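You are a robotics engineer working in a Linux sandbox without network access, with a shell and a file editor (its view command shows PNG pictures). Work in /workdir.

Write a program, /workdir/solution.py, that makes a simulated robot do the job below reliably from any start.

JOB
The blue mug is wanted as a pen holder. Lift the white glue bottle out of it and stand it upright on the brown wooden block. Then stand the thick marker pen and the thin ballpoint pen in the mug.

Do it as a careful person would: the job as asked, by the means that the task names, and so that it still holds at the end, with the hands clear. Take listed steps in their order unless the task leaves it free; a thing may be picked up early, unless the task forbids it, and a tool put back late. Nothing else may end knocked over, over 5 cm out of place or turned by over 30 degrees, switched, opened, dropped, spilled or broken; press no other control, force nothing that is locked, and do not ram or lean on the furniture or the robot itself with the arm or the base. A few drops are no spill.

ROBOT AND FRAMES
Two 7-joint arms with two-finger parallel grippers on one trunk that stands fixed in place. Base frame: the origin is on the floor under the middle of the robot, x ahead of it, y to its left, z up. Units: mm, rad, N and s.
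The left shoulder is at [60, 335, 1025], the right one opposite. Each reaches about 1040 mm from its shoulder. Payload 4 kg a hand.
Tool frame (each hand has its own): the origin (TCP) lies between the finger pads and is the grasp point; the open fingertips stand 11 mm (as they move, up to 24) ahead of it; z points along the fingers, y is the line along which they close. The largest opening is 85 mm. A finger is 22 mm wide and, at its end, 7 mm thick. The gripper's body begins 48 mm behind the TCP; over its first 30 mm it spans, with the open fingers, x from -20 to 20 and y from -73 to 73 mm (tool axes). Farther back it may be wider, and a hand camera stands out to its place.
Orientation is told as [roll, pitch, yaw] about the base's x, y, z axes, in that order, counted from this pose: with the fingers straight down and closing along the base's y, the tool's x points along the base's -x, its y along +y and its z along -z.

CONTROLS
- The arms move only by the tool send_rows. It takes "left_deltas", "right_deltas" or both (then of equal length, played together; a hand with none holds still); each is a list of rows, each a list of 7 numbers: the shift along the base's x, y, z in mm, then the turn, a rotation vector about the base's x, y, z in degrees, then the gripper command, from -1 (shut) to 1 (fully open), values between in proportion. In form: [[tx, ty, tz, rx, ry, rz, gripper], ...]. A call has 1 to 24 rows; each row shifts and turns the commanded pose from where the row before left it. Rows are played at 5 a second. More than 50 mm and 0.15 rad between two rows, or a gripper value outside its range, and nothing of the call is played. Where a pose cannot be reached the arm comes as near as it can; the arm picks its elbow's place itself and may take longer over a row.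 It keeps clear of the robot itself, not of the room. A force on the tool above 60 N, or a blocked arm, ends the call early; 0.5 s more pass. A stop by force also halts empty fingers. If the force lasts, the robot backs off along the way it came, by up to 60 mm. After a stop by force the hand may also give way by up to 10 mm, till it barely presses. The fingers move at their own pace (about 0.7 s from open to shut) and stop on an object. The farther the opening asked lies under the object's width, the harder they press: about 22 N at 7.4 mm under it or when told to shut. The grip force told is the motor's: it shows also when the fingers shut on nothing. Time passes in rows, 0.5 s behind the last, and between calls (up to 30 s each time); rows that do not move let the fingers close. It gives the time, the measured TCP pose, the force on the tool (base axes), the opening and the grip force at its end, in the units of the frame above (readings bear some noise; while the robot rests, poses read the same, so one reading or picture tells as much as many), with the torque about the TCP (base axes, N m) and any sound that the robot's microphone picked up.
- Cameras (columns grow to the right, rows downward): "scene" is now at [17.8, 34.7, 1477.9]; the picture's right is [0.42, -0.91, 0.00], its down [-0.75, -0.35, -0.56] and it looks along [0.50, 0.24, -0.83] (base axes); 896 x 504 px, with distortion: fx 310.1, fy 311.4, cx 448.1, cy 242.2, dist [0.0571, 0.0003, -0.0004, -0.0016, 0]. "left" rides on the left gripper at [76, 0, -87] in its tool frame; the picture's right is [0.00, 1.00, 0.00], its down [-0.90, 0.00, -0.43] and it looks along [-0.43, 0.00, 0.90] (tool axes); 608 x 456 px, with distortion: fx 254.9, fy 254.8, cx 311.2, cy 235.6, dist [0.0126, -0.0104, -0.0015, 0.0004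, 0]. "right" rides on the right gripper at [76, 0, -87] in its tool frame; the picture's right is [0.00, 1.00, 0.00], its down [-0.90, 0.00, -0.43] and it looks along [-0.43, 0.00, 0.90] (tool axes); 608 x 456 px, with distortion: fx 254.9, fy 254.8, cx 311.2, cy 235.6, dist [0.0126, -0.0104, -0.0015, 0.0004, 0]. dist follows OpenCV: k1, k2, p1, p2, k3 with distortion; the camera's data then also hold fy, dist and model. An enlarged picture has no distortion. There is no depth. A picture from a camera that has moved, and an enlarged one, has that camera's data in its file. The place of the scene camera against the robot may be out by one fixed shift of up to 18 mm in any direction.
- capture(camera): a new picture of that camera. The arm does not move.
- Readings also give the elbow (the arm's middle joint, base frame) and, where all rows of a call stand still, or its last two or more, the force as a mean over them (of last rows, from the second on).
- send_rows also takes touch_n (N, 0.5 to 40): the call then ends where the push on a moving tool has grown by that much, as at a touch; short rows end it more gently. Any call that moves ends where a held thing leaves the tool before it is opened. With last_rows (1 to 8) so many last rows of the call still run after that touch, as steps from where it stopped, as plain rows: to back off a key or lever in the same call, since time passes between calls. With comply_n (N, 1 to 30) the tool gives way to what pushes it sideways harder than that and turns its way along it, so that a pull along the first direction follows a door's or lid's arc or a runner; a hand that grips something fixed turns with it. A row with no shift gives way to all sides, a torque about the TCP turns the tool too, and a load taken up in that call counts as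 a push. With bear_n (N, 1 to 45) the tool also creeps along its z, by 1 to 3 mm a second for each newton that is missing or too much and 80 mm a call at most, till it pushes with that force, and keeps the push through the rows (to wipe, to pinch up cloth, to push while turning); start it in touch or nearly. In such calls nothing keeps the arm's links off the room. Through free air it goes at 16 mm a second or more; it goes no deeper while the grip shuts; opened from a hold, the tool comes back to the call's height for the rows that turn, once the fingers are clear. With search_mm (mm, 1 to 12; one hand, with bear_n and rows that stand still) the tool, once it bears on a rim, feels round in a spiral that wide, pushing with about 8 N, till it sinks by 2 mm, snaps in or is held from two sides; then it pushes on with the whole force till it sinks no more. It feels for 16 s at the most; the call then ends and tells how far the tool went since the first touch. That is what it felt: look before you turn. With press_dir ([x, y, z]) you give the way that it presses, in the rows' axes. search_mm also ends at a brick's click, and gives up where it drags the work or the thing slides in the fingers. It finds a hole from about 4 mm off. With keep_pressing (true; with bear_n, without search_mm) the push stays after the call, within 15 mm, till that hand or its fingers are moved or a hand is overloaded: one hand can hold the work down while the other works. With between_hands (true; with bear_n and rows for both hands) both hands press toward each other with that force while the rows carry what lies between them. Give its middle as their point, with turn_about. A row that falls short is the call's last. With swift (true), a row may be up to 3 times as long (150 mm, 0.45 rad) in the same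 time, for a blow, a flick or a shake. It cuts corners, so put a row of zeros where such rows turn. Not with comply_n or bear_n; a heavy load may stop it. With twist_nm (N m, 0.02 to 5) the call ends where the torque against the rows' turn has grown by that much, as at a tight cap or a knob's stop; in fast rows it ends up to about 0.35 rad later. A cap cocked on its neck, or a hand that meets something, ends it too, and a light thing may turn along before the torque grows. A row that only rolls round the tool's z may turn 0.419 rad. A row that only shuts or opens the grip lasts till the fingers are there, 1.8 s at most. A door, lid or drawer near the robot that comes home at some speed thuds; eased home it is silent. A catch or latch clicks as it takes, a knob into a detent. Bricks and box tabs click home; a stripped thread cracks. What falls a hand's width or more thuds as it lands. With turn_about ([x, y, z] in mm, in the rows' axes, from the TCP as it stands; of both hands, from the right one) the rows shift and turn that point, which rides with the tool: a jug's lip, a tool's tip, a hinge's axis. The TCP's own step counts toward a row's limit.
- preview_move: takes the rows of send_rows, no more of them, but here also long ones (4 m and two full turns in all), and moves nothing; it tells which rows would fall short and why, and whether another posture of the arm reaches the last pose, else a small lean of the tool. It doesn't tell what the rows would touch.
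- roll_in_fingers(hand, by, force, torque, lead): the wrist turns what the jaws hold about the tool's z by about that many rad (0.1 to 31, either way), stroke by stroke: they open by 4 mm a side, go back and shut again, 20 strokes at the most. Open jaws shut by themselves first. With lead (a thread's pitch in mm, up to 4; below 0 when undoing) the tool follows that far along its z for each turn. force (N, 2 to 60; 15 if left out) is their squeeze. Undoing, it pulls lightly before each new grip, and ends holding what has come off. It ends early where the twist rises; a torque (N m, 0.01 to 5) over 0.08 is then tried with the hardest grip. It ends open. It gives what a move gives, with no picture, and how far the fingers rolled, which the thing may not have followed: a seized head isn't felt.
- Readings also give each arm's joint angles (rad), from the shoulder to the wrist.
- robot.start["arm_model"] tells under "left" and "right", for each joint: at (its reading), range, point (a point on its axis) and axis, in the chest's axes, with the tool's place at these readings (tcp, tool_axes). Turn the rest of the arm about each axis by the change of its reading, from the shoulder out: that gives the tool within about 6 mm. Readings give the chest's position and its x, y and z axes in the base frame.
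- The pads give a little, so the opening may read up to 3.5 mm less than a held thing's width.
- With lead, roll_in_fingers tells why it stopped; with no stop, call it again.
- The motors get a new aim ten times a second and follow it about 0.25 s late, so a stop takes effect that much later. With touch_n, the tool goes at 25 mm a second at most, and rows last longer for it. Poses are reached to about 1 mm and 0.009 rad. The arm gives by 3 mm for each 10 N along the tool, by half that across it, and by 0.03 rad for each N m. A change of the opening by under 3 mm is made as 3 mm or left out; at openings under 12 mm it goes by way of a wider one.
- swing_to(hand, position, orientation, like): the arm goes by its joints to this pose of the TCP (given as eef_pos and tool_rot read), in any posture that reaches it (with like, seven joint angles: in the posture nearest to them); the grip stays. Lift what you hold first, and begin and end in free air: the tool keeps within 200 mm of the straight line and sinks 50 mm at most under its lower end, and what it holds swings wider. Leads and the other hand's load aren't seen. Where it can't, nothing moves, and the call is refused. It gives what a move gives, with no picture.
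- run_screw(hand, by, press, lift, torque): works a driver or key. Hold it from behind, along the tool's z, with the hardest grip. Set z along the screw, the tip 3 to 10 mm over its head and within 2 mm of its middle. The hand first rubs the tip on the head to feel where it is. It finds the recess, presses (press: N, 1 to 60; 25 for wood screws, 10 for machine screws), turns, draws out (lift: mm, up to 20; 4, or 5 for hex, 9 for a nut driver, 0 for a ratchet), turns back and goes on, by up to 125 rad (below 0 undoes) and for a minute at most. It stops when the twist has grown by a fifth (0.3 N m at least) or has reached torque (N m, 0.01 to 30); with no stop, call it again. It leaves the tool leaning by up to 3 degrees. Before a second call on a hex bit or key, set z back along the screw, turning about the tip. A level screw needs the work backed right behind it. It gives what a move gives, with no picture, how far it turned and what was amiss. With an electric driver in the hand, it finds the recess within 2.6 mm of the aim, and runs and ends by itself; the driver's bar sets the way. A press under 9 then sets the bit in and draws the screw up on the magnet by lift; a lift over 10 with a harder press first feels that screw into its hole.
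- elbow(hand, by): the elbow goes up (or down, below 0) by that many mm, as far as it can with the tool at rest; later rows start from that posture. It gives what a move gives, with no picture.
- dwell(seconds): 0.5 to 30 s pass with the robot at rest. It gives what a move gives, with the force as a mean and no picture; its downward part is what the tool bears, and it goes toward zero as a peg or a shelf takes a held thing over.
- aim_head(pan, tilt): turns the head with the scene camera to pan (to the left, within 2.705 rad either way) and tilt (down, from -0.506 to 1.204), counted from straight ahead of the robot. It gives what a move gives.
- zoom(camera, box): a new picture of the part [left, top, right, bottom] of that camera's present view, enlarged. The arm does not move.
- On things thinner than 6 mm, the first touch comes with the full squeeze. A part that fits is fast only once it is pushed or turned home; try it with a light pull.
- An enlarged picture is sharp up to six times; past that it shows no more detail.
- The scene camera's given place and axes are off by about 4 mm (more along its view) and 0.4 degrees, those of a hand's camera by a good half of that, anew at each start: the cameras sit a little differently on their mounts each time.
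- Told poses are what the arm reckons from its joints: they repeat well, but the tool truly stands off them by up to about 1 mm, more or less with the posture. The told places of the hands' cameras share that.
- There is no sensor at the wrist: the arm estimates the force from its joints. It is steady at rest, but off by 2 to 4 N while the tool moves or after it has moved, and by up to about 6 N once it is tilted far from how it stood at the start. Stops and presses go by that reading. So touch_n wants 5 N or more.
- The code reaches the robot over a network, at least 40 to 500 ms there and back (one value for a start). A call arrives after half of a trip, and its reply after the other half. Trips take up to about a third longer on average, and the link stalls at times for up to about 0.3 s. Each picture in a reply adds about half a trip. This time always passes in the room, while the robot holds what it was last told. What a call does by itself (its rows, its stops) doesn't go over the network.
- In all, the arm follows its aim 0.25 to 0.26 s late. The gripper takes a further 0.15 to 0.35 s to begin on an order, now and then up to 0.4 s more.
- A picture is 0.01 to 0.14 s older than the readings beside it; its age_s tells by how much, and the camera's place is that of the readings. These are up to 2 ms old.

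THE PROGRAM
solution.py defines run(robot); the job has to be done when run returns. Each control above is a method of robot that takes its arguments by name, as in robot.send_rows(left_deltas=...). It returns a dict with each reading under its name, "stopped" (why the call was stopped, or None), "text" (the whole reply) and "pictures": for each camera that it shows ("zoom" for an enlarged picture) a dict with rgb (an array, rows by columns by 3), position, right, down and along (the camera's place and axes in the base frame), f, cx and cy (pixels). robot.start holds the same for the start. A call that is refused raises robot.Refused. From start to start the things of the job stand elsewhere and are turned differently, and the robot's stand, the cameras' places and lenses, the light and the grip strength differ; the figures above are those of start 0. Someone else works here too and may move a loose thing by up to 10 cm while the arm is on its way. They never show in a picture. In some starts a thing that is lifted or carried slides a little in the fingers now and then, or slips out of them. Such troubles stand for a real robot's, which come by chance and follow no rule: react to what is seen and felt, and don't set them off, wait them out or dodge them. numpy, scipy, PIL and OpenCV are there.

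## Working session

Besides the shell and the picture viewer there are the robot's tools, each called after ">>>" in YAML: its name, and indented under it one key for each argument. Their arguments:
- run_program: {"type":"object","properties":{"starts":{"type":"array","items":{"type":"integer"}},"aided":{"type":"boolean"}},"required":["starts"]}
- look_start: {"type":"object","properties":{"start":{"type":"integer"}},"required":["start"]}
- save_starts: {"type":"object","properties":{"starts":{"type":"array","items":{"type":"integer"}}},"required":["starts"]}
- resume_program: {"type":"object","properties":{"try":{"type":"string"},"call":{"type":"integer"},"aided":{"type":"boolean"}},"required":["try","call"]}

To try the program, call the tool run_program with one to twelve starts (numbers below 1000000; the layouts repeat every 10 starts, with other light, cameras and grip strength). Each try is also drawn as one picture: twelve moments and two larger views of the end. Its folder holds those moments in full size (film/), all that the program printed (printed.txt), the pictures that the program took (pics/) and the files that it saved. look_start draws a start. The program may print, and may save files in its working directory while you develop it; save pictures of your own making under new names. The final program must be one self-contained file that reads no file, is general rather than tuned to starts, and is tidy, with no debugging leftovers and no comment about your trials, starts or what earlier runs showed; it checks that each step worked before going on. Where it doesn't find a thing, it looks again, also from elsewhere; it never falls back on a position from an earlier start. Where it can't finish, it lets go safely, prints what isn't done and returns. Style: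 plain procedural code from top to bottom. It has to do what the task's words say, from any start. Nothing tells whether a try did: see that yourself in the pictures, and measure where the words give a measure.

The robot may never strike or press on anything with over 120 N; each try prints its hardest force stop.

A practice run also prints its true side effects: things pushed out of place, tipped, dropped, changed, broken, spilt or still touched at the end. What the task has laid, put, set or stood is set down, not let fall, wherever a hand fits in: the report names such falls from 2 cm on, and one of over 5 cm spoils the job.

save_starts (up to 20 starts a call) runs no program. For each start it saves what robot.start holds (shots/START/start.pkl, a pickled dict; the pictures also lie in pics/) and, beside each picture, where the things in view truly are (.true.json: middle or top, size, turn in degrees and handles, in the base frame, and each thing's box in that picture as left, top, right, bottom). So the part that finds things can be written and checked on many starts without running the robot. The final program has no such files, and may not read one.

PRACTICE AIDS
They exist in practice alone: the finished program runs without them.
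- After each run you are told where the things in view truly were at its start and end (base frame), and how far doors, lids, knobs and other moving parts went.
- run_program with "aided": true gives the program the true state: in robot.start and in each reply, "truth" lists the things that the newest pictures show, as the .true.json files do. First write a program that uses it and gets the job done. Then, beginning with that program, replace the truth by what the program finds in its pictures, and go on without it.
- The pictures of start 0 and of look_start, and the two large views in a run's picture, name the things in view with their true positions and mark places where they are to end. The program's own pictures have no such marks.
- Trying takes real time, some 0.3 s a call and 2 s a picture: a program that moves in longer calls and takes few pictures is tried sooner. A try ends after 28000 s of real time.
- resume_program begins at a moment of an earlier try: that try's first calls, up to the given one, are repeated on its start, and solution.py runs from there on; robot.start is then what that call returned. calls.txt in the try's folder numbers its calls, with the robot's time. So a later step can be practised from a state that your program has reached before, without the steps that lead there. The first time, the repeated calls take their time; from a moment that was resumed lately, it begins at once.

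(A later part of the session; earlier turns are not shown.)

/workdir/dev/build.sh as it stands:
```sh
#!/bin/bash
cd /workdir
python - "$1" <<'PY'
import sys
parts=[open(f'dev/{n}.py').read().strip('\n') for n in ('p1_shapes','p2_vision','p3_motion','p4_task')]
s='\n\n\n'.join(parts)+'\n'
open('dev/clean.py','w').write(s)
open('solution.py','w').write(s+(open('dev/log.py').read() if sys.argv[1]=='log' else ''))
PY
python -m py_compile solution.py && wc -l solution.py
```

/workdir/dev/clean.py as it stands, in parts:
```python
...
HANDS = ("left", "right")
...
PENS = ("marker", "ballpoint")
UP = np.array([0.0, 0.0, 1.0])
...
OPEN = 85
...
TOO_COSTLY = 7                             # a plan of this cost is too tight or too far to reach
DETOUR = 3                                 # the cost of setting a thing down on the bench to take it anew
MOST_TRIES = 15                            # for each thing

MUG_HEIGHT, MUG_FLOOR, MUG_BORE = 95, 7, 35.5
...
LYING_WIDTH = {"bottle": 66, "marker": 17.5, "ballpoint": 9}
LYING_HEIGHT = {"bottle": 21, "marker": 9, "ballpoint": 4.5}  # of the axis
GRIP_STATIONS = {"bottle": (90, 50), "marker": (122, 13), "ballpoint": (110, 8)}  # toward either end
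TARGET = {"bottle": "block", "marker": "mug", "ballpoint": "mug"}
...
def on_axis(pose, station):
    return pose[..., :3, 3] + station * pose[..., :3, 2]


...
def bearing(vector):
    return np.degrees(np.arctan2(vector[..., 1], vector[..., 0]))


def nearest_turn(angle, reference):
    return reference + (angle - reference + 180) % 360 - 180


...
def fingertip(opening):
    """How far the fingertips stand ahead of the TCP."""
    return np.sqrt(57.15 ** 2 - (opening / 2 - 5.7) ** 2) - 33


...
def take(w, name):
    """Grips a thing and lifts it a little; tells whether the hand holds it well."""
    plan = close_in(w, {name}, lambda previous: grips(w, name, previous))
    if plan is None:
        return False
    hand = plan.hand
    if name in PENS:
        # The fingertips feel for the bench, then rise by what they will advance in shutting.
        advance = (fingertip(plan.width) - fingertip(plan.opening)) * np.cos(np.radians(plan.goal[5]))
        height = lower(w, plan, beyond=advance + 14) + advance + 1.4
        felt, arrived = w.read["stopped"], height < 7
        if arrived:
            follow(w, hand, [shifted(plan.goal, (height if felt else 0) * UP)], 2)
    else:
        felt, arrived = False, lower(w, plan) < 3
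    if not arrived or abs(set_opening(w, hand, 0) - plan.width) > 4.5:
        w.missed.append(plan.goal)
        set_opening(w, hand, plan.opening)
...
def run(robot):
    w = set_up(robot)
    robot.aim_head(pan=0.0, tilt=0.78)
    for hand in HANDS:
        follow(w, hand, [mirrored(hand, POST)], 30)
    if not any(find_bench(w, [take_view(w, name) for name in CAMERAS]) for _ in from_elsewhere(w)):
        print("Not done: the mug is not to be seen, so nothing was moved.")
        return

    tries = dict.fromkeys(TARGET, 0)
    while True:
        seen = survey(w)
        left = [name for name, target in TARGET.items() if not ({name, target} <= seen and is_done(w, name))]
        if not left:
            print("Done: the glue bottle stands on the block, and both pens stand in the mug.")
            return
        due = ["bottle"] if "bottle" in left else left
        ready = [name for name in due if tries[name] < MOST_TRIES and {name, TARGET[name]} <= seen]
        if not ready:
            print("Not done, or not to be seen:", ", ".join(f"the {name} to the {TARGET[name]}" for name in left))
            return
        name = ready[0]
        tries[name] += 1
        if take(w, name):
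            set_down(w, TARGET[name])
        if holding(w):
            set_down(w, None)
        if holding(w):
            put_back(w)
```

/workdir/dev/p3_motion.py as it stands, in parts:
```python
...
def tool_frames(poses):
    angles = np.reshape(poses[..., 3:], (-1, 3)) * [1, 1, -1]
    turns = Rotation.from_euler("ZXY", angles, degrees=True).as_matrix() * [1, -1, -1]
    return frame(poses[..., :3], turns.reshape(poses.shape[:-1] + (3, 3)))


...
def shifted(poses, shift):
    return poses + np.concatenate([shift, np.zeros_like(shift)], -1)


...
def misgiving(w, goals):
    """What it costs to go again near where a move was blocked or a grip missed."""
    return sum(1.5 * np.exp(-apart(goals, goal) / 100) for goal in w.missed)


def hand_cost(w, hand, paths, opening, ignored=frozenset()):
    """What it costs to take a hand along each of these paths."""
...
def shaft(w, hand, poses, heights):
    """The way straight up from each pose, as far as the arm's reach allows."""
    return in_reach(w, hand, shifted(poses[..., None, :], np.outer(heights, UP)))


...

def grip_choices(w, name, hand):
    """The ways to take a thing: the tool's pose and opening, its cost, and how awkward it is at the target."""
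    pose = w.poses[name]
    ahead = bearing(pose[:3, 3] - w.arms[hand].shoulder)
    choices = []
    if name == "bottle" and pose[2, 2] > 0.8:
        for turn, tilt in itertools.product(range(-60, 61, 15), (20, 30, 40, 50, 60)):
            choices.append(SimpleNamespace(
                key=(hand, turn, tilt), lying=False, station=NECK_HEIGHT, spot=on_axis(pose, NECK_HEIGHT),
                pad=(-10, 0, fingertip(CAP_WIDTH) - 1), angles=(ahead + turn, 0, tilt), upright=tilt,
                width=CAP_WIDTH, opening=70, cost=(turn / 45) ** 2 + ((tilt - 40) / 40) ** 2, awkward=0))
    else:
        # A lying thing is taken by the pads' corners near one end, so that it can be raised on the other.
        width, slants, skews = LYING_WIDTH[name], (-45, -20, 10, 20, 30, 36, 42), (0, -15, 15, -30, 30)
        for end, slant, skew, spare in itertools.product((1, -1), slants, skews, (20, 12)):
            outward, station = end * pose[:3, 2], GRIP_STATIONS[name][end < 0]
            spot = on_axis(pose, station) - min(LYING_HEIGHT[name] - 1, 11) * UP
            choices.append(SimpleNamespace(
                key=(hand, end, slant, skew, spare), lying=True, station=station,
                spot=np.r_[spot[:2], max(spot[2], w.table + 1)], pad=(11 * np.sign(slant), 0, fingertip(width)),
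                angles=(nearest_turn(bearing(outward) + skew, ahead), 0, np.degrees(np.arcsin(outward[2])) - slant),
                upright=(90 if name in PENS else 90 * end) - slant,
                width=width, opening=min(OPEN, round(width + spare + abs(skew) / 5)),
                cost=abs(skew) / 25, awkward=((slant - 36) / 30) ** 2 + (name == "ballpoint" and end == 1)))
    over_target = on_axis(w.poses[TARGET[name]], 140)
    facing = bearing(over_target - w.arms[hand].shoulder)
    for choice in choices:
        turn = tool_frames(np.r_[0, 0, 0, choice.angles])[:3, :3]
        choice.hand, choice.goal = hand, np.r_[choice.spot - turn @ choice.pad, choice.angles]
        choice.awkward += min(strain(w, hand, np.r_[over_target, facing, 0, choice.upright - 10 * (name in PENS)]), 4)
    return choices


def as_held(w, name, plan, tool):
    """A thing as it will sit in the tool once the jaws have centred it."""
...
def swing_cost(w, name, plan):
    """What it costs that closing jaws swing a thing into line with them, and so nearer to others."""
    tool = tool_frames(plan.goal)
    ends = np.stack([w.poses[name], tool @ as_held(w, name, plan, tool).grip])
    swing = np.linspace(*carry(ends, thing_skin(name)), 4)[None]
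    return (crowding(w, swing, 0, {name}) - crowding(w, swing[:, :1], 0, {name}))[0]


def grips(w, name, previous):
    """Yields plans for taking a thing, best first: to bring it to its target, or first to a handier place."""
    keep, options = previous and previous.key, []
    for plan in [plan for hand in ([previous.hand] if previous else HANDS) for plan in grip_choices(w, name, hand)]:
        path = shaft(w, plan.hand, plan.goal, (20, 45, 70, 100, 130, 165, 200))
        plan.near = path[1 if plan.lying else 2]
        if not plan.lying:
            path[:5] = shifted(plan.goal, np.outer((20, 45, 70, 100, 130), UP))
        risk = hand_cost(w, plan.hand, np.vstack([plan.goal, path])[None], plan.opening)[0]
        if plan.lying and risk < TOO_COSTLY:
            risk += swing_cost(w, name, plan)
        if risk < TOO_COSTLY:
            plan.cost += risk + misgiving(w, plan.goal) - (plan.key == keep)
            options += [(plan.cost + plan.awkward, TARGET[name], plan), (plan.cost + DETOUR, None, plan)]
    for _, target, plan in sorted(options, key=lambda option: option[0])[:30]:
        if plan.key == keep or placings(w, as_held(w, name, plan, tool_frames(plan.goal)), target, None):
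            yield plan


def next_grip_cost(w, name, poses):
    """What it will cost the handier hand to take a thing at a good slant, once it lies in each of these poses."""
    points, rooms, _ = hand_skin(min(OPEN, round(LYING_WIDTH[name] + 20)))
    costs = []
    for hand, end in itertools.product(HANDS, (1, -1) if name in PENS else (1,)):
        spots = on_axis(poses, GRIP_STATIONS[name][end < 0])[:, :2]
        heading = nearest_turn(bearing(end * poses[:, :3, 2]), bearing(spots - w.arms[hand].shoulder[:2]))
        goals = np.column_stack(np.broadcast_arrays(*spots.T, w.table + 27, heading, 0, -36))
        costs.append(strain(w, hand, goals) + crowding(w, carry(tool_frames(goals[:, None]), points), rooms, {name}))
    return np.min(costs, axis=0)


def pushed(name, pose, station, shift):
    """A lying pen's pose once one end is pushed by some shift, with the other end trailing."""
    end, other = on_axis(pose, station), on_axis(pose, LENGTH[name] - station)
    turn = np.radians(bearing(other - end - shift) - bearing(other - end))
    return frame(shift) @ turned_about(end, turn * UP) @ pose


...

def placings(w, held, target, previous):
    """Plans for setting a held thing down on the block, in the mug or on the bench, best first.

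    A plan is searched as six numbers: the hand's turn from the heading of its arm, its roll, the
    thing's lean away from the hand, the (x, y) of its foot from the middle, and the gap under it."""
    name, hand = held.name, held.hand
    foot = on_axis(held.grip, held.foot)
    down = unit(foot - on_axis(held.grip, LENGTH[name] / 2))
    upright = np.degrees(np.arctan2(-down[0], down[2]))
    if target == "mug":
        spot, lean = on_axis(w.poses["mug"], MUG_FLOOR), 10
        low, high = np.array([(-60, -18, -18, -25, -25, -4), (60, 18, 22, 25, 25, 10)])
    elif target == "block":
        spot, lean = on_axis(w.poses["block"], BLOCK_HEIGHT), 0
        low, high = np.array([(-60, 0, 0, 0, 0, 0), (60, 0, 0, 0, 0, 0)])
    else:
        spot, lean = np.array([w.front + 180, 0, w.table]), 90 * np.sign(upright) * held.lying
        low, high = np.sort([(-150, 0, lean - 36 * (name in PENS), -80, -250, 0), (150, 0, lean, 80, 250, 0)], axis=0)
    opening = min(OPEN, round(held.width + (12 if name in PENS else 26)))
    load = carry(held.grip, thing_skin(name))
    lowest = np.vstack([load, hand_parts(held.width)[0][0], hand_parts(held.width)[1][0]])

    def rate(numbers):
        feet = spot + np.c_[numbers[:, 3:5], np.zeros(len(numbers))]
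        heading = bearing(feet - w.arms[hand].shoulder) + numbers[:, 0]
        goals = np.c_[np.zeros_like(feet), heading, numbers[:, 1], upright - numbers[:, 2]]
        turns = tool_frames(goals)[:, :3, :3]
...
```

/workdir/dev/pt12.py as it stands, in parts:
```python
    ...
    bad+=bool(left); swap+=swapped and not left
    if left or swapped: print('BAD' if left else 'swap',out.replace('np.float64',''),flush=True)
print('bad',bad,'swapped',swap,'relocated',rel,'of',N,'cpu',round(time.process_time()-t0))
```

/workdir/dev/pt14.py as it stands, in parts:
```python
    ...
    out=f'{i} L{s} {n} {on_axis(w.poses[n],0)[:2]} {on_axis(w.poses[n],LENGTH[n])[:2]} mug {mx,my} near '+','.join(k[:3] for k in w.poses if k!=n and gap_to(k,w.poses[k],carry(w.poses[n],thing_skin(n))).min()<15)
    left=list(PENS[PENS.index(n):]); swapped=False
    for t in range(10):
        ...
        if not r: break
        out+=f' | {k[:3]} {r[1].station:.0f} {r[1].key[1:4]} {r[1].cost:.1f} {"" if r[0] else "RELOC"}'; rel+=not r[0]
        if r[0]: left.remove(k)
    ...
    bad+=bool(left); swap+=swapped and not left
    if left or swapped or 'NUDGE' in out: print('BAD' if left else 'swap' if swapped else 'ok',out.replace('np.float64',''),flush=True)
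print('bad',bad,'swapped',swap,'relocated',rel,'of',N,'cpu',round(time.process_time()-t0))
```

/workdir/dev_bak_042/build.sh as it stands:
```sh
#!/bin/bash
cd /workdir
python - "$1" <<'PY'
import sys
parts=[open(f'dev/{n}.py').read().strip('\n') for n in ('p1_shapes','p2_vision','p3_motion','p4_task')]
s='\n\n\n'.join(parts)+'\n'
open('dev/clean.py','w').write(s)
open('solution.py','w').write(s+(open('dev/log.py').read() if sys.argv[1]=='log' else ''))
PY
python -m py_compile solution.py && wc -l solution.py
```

```bash
cd /workdir && cp dev/p3_motion.py my/p3_with_nudge.py && python - <<'E'
import sys,re; sys.path.insert(0,'dev'); from ed import sub
s=open('dev/p3_motion.py').read(); s=s[:s.index('def pushed(')]+s[s.index('def placings('):]; open('dev/p3_motion.py','w').write(s)
sub(3,'def grip_choices(w, name, hand):','def grip_choices(w, name, hand, hemmed_in):')
a=s.index("        width, slants, skews = LYING_WIDTH"); b=s.index("    over_target = on_axis")
sub(3,s[a:b],'''        # One that is hemmed in is taken wherever the fingers fit, even with the hand leaning aside.
        usual = (0,), (0,), (-45, -20, 10, 20, 30, 36, 42), (20, 12)
        unusual = (0, 0.25, 0.5, 0.75, 1), (0, -15, 15), (-45, -20, 20, 36), (12,)
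        for key in itertools.product((1, -1), (0, -15, 15, -30, 30), *(unusual if hemmed_in else usual)):
            end, skew, inset, roll, slant, spare = key
            width, outward = LYING_WIDTH[name], end * pose[:3, 2]
            station = np.interp(inset, (0, 1), GRIP_STATIONS[name][::end])
            spot = on_axis(pose, station) - min(LYING_HEIGHT[name] - 1, 11) * UP
            spot[2] = max(spot[2], w.table + 1 + (width / 2 + 7) * np.sin(np.radians(abs(roll))))
            tilt = np.degrees(np.arcsin(outward[2])) - slant
            choices.append(SimpleNamespace(
                key=(hand, *key), lying=True, station=station, spot=spot,
                pad=(11 * np.sign(slant), 0, fingertip(width)),
                angles=(nearest_turn(bearing(outward) + skew, ahead), roll, tilt),
                upright=(90 if name in PENS else 90 * end) - slant,
                width=width, opening=min(OPEN, round(width + spare + abs(skew) / 5)),
                cost=abs(skew) / 25 + abs(roll) / width,
                awkward=((slant - 36) / 30) ** 2 + 20 * inset + (name == "ballpoint" and end == 1)))
''')
a=s.index("    keep, options = previous and previous.key, []"); b=s.index("def next_grip_cost")
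sub(3,s[a:b],'''    keep, hands = (previous.key, [previous.hand]) if previous else (None, HANDS)
    for hemmed_in in (False, True):
        options = []
        for plan in [plan for hand in hands for plan in grip_choices(w, name, hand, hemmed_in)]:
            path = shaft(w, plan.hand, plan.goal, (20, 45, 70, 100, 130, 165, 200))
            plan.near = path[1 if plan.lying else 2]
            if not plan.lying:
                path[:5] = shifted(plan.goal, np.outer((20, 45, 70, 100, 130), UP))
            risk = hand_cost(w, plan.hand, np.vstack([plan.goal, path])[None], plan.opening)[0]
            if plan.lying and risk < TOO_COSTLY:
                risk += swing_cost(w, name, plan)
            if risk < TOO_COSTLY:
                plan.cost += risk + misgiving(w, plan.goal) - (plan.key == keep)
                options += [(plan.cost + plan.awkward, TARGET[name], plan), (plan.cost + DETOUR, None, plan)]
        for _, target, plan in sorted(options, key=lambda option: option[0])[:30]:
            if plan.key == keep or placings(w, as_held(w, name, plan, tool_frames(plan.goal)), target, None):
                yield plan


''')
sub(3,'''        low, high = np.sort([(-150, 0, lean - 36 * (name in PENS), -80, -250, 0), (150, 0, lean, 80, 250, 0)], axis=0)
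''','''        least = 0.6 * lean if name in PENS else lean
        low, high = np.sort([(-150, 0, least, -80, -250, 0), (150, 0, lean, 80, 250, 0)], axis=0)
''')
sub(4,'''        advance = (fingertip(plan.width) - fingertip(plan.opening)) * np.cos(np.radians(plan.goal[5]))
''','''        roll, tilt = np.radians(plan.goal[4:])
        advance = ((fingertip(plan.width) - fingertip(plan.opening)) * np.cos(tilt)
                   - (plan.opening - plan.width) / 2 * np.sin(abs(roll)))
''')
sub(4,'''        name = ready[0]
''','''        name = min(ready, key=lambda name: tries[name] // TRIES_IN_A_ROW)  # one pen may be in the other's way
''')
sub(1,'''MOST_TRIES = 15                            # for each thing
''','''MOST_TRIES, TRIES_IN_A_ROW = 16, 8         # for each thing
''')
E
bash dev/build.sh log; awk 'length>120' dev/clean.py; python - <<'E'
s=open('/workdir/dev/pt12.py').read()
s=s.replace("{r[1].key[1:4]}","{r[1].key[1:6]}").replace("if left or swapped:","if left or swapped or odd:").replace("'BAD' if left else 'swap'","'BAD' if left else 'swap' if swapped else 'odd'").replace("swapped=False","swapped=odd=False").replace("rel+=not r[0]","rel+=not r[0]; odd|=bool(r[1].key[3] or r[1].key[4])")
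open('/workdir/dev/pt14.py','w').write(s)
E
export OMP_NUM_THREADS=1; (timeout 570 python dev/pt14.py dev/clean.py 1 60 > my/c.txt 2>&1 &); timeout 570 python dev/pt14.py dev/clean.py 2 60 > my/d.txt 2>&1; sleep 5; cat my/c.txt my/d.txt | sed 's/ \[.*near / /; s/| bal 8 (-1, 0, 0, 0, 36) [0-9.]* //' | cut -c1-120
```

```text
1386 solution.py
odd 0 L0 marker blo,bal | mar 95 (-1, 0, 0.75, 0, -20) 2.1 RELOC | mar 122 (1, 0, 0, 0, 36) 1.2  
odd 5 L5 marker mug | mar 95 (-1, -30, 0.75, -15, -45) 8.6 RELOC | mar 122 (1, 0, 0, 0, 36) 1.2  
odd 6 L6 marker mug | mar 122 (-1, 15, 1, -15, 36) 4.0 RELOC | mar 122 (1, 0, 0, 0, 36) 1.2  
BAD 10 L0 ballpoint blo | no bal
BAD 13 L3 ballpoint mug,blo | no bal
BAD 19 L9 ballpoint mug | no bal
BAD 23 L3 marker mug,blo | no mar | bal 8 (-1, 0, 0, 0, 42) 1.9  | no mar
odd 29 L9 marker mug | mar 122 (1, 0, 0, 15, -20) 4.1  
BAD 31 L1 ballpoint mug | no bal
BAD 33 L3 ballpoint mug | no bal
BAD 35 L5 ballpoint mug | no bal
odd 37 L7 ballpoint mug | bal 84 (-1, 15, 0.75, -15, 36) 6.5 RELOC | bal 110 (1, 0, 0, 0, 36) 1.1 
BAD 38 L8 ballpoint mug | no bal
odd 41 L1 marker mug | mar 68 (1, 0, 0.5, 0, -45) 2.5 RELOC | mar 13 (-1, 0, 0, 0, 36) 1.6  
BAD 50 L0 ballpoint blo | no bal
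BAD 55 L5 ballpoint mug | no bal
BAD 58 L8 ballpoint mug,blo | no bal
bad 11 swapped 0 relocated 9 of 60 cpu 314
odd 5 L5 marker mug | mar 13 (-1, 0, 0, -15, -20) 3.8  
odd 8 L8 marker blo | mar 95 (1, -30, 0.25, -15, -45) 6.7 RELOC | mar 122 (1, 0, 0, 0, 36) 1.4  
BAD 11 L1 ballpoint mug | no bal
odd 14 L4 ballpoint blo | bal 59 (-1, -15, 0.5, 15, 36) 8.5 RELOC | bal 8 (-1, 0, 0, 0, 42) 1.6 
BAD 19 L9 ballpoint mug | no bal
odd 23 L3 marker blo | mar 13 (-1, 0, 0, 15, 36) 7.3  | bal 8 (-1, 0, 0, 0, 42) 1.9 
BAD 24 L4 marker mug,blo | no mar  | no mar
odd 29 L9 marker mug | mar 122 (-1, 0, 1, -15, 20) 5.9 RELOC | mar 122 (1, 0, 0, 0, 36) 1.2  
BAD 31 L1 ballpoint blo | no bal
odd 32 L2 ballpoint mug | bal 8 (-1, 0, 0, -15, -20) 4.3 
BAD 35 L5 ballpoint mug | no bal
odd 36 L6 ballpoint blo | bal 59 (-1, 0, 0.5, -15, 36) 3.8 RELOC 
swap 44 L4 marker blo,bal | no mar  | mar 13 (-1, 15, 0, 0, 36) 7.2 
odd 49 L9 marker mug,blo | mar 40 (1, 15, 0.75, -15, 20) 8.3 RELOC | mar 13 (-1, 0, 0, 0, 36) 1.1  
BAD 51 L1 ballpoint mug | no bal
odd 56 L6 ballpoint mug | bal 8 (-1, 0, 0, 15, -20) 4.9 
bad 6 swapped 1 relocated 10 of 60 cpu 319
```

```bash
cd /workdir; ls; ls dev; wc -l dev/p*.py; ls runs | tail -15
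```

```text
__pycache__
dev
dev_bak_013
dev_bak_029
dev_bak_036
dev_bak_042
my
pics
runs
shots
solution.py
start0
am.py
bg.py
bl.py
build.sh
cal.py
clean.py
clean_020.py
drop.py
e1.py
e2.py
e3.py
e4.py
ed.py
ev.sh
exp_grip.py
exp_head.py
fh.py
fm.py
force.py
ft.py
ft.sh
hf.py
hist.py
hs.py
kin.py
land.py
log.py
lt.py
mk.py
mont.py
mv.py
p1_shapes.py
p2_vision.py
p3_motion.py
p4_task.py
pt.py
pt10.py
pt11.py
pt12.py
pt13.py
pt14.py
pt15.py
pt16.py
pt2.py
pt3.py
pt4.py
pt5.py
pt6.py
pt7.py
pt8.py
pt9.py
r504.py
raw.py
rays.py
re1.py
re2.py
rect.py
rp.py
sc.py
sh.sh
t.py
t1.py
vt.py
  212 dev/p1_shapes.py
  489 dev/p2_vision.py
  382 dev/p3_motion.py
  223 dev/p4_task.py
   37 dev/pt.py
    9 dev/pt10.py
   14 dev/pt11.py
   42 dev/pt12.py
   35 dev/pt13.py
   42 dev/pt14.py
   16 dev/pt15.py
   11 dev/pt16.py
   33 dev/pt2.py
   18 dev/pt3.py
   35 dev/pt4.py
   11 dev/pt5.py
   18 dev/pt6.py
    6 dev/pt7.py
   44 dev/pt8.py
   15 dev/pt9.py
 1692 total
043_start231
043_start232
043_start235
043_start237
044_start500
044_start501
044_start502
044_start503
044_start504
044_start505
044_start506
044_start507
044_start508
044_start509
045_start504
```

```bash
cd /workdir; cat dev/p4_task.py
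```

```text
# ---------------------------------------------------------------- looking

def look(w, margin=110):
    """Finds the things anew, within some margin of where they were; gives the names of those that showed."""
    if holding(w):
        w.poses[w.held.name] = tool_frame(w, w.held.hand) @ w.held.grip
    zone = box(ZONE_X, ZONE_Y, (w.table, w.table + 150))
    around = np.vstack([on_axis(pose, LENGTH.get(name, 0) / 2) + turned((-40, margin), (100, 60), sides=8)
                        for name, pose in w.poses.items()])
    w.views = [take_view(w, name, zone if name == "scene" else around) for name in CAMERAS]
    loose = [name for name in PARTS if not (w.held and name == w.held.name)]
    new = [name for name in loose if name not in w.poses and find(w, name, w.views)]
    align_cameras(w, w.views, [name for name in loose if name in w.poses and is_level(w.poses[name])])
    for name in set(new) & set(PENS):
        del w.poses[name]  # a thin thing is told from its likenesses better in aligned views
    if w.held:
        w.poses[w.held.name] = tool_frame(w, w.held.hand) @ w.held.grip
        if not in_mug(w, w.held.name, w.poses[w.held.name]):
            find_held(w, w.views)
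    return {name for name in loose if find(w, name, w.views)}


def from_elsewhere(w):
    """Yields with both hands at their posts, then with each of them at each of its lookouts."""
    yield
    for lookout in LOOKOUTS:
        for hand in HANDS:
            follow(w, hand, [in_reach(w, hand, mirrored(hand, lookout))], 30)
            try:
                yield
            finally:
                follow(w, hand, [mirrored(hand, POST)], 30)


def survey(w):
    """Looks the bench over, from more places if need be; gives the names of the things that showed."""
    for hand in HANDS:
        park(w, hand)
    seen = look(w, 110 if len(w.poses) == len(PARTS) else 250)
    map_clutter(w, w.views)
    if len(seen) == len(PARTS) and not w.backdrop:
        keep_backdrop(w, w.views[0])
    if len(seen) < len(PARTS):
        for _ in from_elsewhere(w):
            seen |= look(w, 350)
            if len(seen) == len(PARTS):
                break
    return seen


def is_done(w, name):
    """Whether a thing stands where the job wants it."""
    pose = w.poses[name]
    if name in PENS:
        return in_mug(w, name, pose)
    foot = within(w.poses["block"], pose[:3, 3])
    return pose[2, 2] > 0.99 and abs(foot[0]) < 30 and abs(foot[1]) < 17


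# ---------------------------------------------------------------- taking and setting down

def close_in(w, needed, planner):
    """Brings a hand by stages to where its last step begins, looking and planning anew after each."""
    plan, was_holding = None, holding(w)
    for _ in range(8):
        previous, plan = plan, None
        for option in planner(previous):
            hand, here = option.hand, tool_pose(w, option.hand)
            w.arms[hand].opening = option.opening
            if apart(here, option.near) < 20:
                return option
            way_down = shaft(w, hand, option.near, np.arange(0, 300, 10))
            above = apart(way_down, here).min() < 30
            way = way_down[apart(way_down, here).argmin()::-1] if above else route(w, hand, option.near)
            if can_follow(w, hand, [*way, option.near, option.goal]):
                plan = option
                break
        if plan is None:
            return None
        if not above:
            follow(w, hand, way, 15 if w.held else 30)
        elif not follow(w, hand, way, 10, touch_n=12):
            w.missed.append(plan.goal)
        if holding(w) != was_holding or not (needed <= look(w) or needed <= look(w, 350)):
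            return None
    return None


def lower(w, plan, beyond=0):
    """Goes the last step of a plan, feeling for a touch; gives how far above the goal it ended."""
    way = unit((plan.goal - plan.near)[:3])
    if follow(w, plan.hand, [plan.near], 8) and follow(w, plan.hand, [shifted(plan.goal, -12 * way)], 4, touch_n=8):
        follow(w, plan.hand, [shifted(plan.goal, beyond * way)], 1, touch_n=6)
    return (tool_pose(w, plan.hand) - plan.goal)[2]


def take(w, name):
    """Grips a thing and lifts it a little; tells whether the hand holds it well."""
    plan = close_in(w, {name}, lambda previous: grips(w, name, previous))
    if plan is None:
        return False
    hand = plan.hand
    if name in PENS:
        # The fingertips feel for the bench, then rise by what they will advance in shutting.
        roll, tilt = np.radians(plan.goal[4:])
        advance = ((fingertip(plan.width) - fingertip(plan.opening)) * np.cos(tilt)
                   - (plan.opening - plan.width) / 2 * np.sin(abs(roll)))
        height = lower(w, plan, beyond=advance + 14) + advance + 1.4
        felt, arrived = w.read["stopped"], height < 7
        if arrived:
            follow(w, hand, [shifted(plan.goal, (height if felt else 0) * UP)], 2)
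    else:
        felt, arrived = False, lower(w, plan) < 3
    if not arrived or abs(set_opening(w, hand, 0) - plan.width) > 4.5:
        w.missed.append(plan.goal)
        set_opening(w, hand, plan.opening)
        follow(w, hand, [plan.near], 8)
        return False
    if felt and is_level(w.poses[name]):
        note_bench_height(w, w.table + height)
        w.poses[name] = frame(height * UP) @ w.poses[name]
    w.held = as_held(w, name, plan, tool_frame(w, hand))
    gripped_at = on_axis(w.held.grip, plan.station)
    lifted = follow(w, hand, lifting_way(w, 60 if in_mug(w, name, w.poses[name]) else HEADROOM), 8)
    if holding(w) and lifted:
        look(w)
    if holding(w) and (not lifted or np.linalg.norm(on_axis(w.held.grip, plan.station) - gripped_at) > 12):
        print(f"The {name} is not held well enough to be carried.")
        put_back(w)
    return holding(w)


def let_go(w, opening, clear):
    """Opens the fingers and draws them clear."""
    hand, name = w.held.hand, w.held.name
    pose = tool_frame(w, hand) @ w.held.grip
    if name == "bottle" and pose[2, 2] > 0.95:
        pose = resting_pose(w, name, False, np.r_[pose[:2, 3], 60 * np.radians(bearing(pose[:3, 0]))])
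    w.poses[name], w.held = pose, None
    set_opening(w, hand, opening)
    follow(w, hand, [clear], 6)


def put_back(w):
    """Lowers the held thing on to what is right under it, and lets go."""
    hand, here = w.held.hand, tool_pose(w, w.held.hand)
    follow(w, hand, [shifted(here, (w.table - here[2]) * UP)], 2, touch_n=6)
    if holding(w):
        let_go(w, min(OPEN, round(w.held.width + 25)), here)


def set_down(w, target):
    """Sets the held thing down on or in its target (None: on the bench) and lets go once it is there."""
    for _ in range(4):
        plan = holding(w) and close_in(w, {target} - {None}, lambda previous: placings(w, w.held, target, previous))
        if not plan:
            return
        aimed_at = target and w.poses[target][:3, 3]
        gap = lower(w, plan, beyond=0 if target == "mug" else 20) + plan.gap
        borne = gap < 16 and (target == "mug" or w.read["stopped"])
        if not holding(w):
            return
        if borne and target:
            borne = (target in look(w) and np.linalg.norm(w.poses[target][:3, 3] - aimed_at) < 10
                     and is_done(w, w.held.name))
        if borne:
            let_go(w, plan.release, plan.clear + tool_pose(w, plan.hand) - plan.goal)
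            return
        w.missed.append(plan.goal)
        follow(w, plan.hand, [plan.near], 8)
        look(w)


# ---------------------------------------------------------------- the job

def set_up(robot):
    """All that the program knows at the start."""
    start = robot.start
    w = SimpleNamespace(robot=robot, read=start, arms={}, cameras={}, poses={}, backdrop=None, held=None, missed=[])
    chest = frame(start["chest position"], np.transpose(start["chest axes"]))
    for hand in HANDS:
        model = start["arm_model"][hand]
        shoulder, elbow, wrist, tcp = carry(chest, np.array(model["point"][1::2] + [model["tcp"]]))
        upper, fore, length = np.linalg.norm([elbow - shoulder, wrist - elbow, tcp - wrist], axis=1)
        heading = bearing(wrist - shoulder) + np.degrees(model["axis"][6][2] * model["at"][6])
        w.arms[hand] = SimpleNamespace(shoulder=shoulder, upper=upper, fore=fore, hand=length,
                                       heading=heading, opening=OPEN)
    for name, picture in start["pictures"].items():
        w.cameras[name] = SimpleNamespace(
            size=np.array(picture["rgb"].shape[1::-1]), f=picture["f"], centre=np.array([picture["cx"], picture["cy"]]),
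            error=np.eye(4), wood=np.float32([0.03, -0.12, 5]))
    return w


def run(robot):
    w = set_up(robot)
    robot.aim_head(pan=0.0, tilt=0.78)
    for hand in HANDS:
        follow(w, hand, [mirrored(hand, POST)], 30)
    if not any(find_bench(w, [take_view(w, name) for name in CAMERAS]) for _ in from_elsewhere(w)):
        print("Not done: the mug is not to be seen, so nothing was moved.")
        return

    tries = dict.fromkeys(TARGET, 0)
    while True:
        seen = survey(w)
        left = [name for name, target in TARGET.items() if not ({name, target} <= seen and is_done(w, name))]
        if not left:
            print("Done: the glue bottle stands on the block, and both pens stand in the mug.")
            return
        due = ["bottle"] if "bottle" in left else left
        ready = [name for name in due if tries[name] < MOST_TRIES and {name, TARGET[name]} <= seen]
        if not ready:
            print("Not done, or not to be seen:", ", ".join(f"the {name} to the {TARGET[name]}" for name in left))
            return
        name = min(ready, key=lambda name: tries[name] // TRIES_IN_A_ROW)  # one pen may be in the other's way
        tries[name] += 1
        if take(w, name):
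            set_down(w, TARGET[name])
        if holding(w):
            set_down(w, None)
        if holding(w):
            put_back(w)
```

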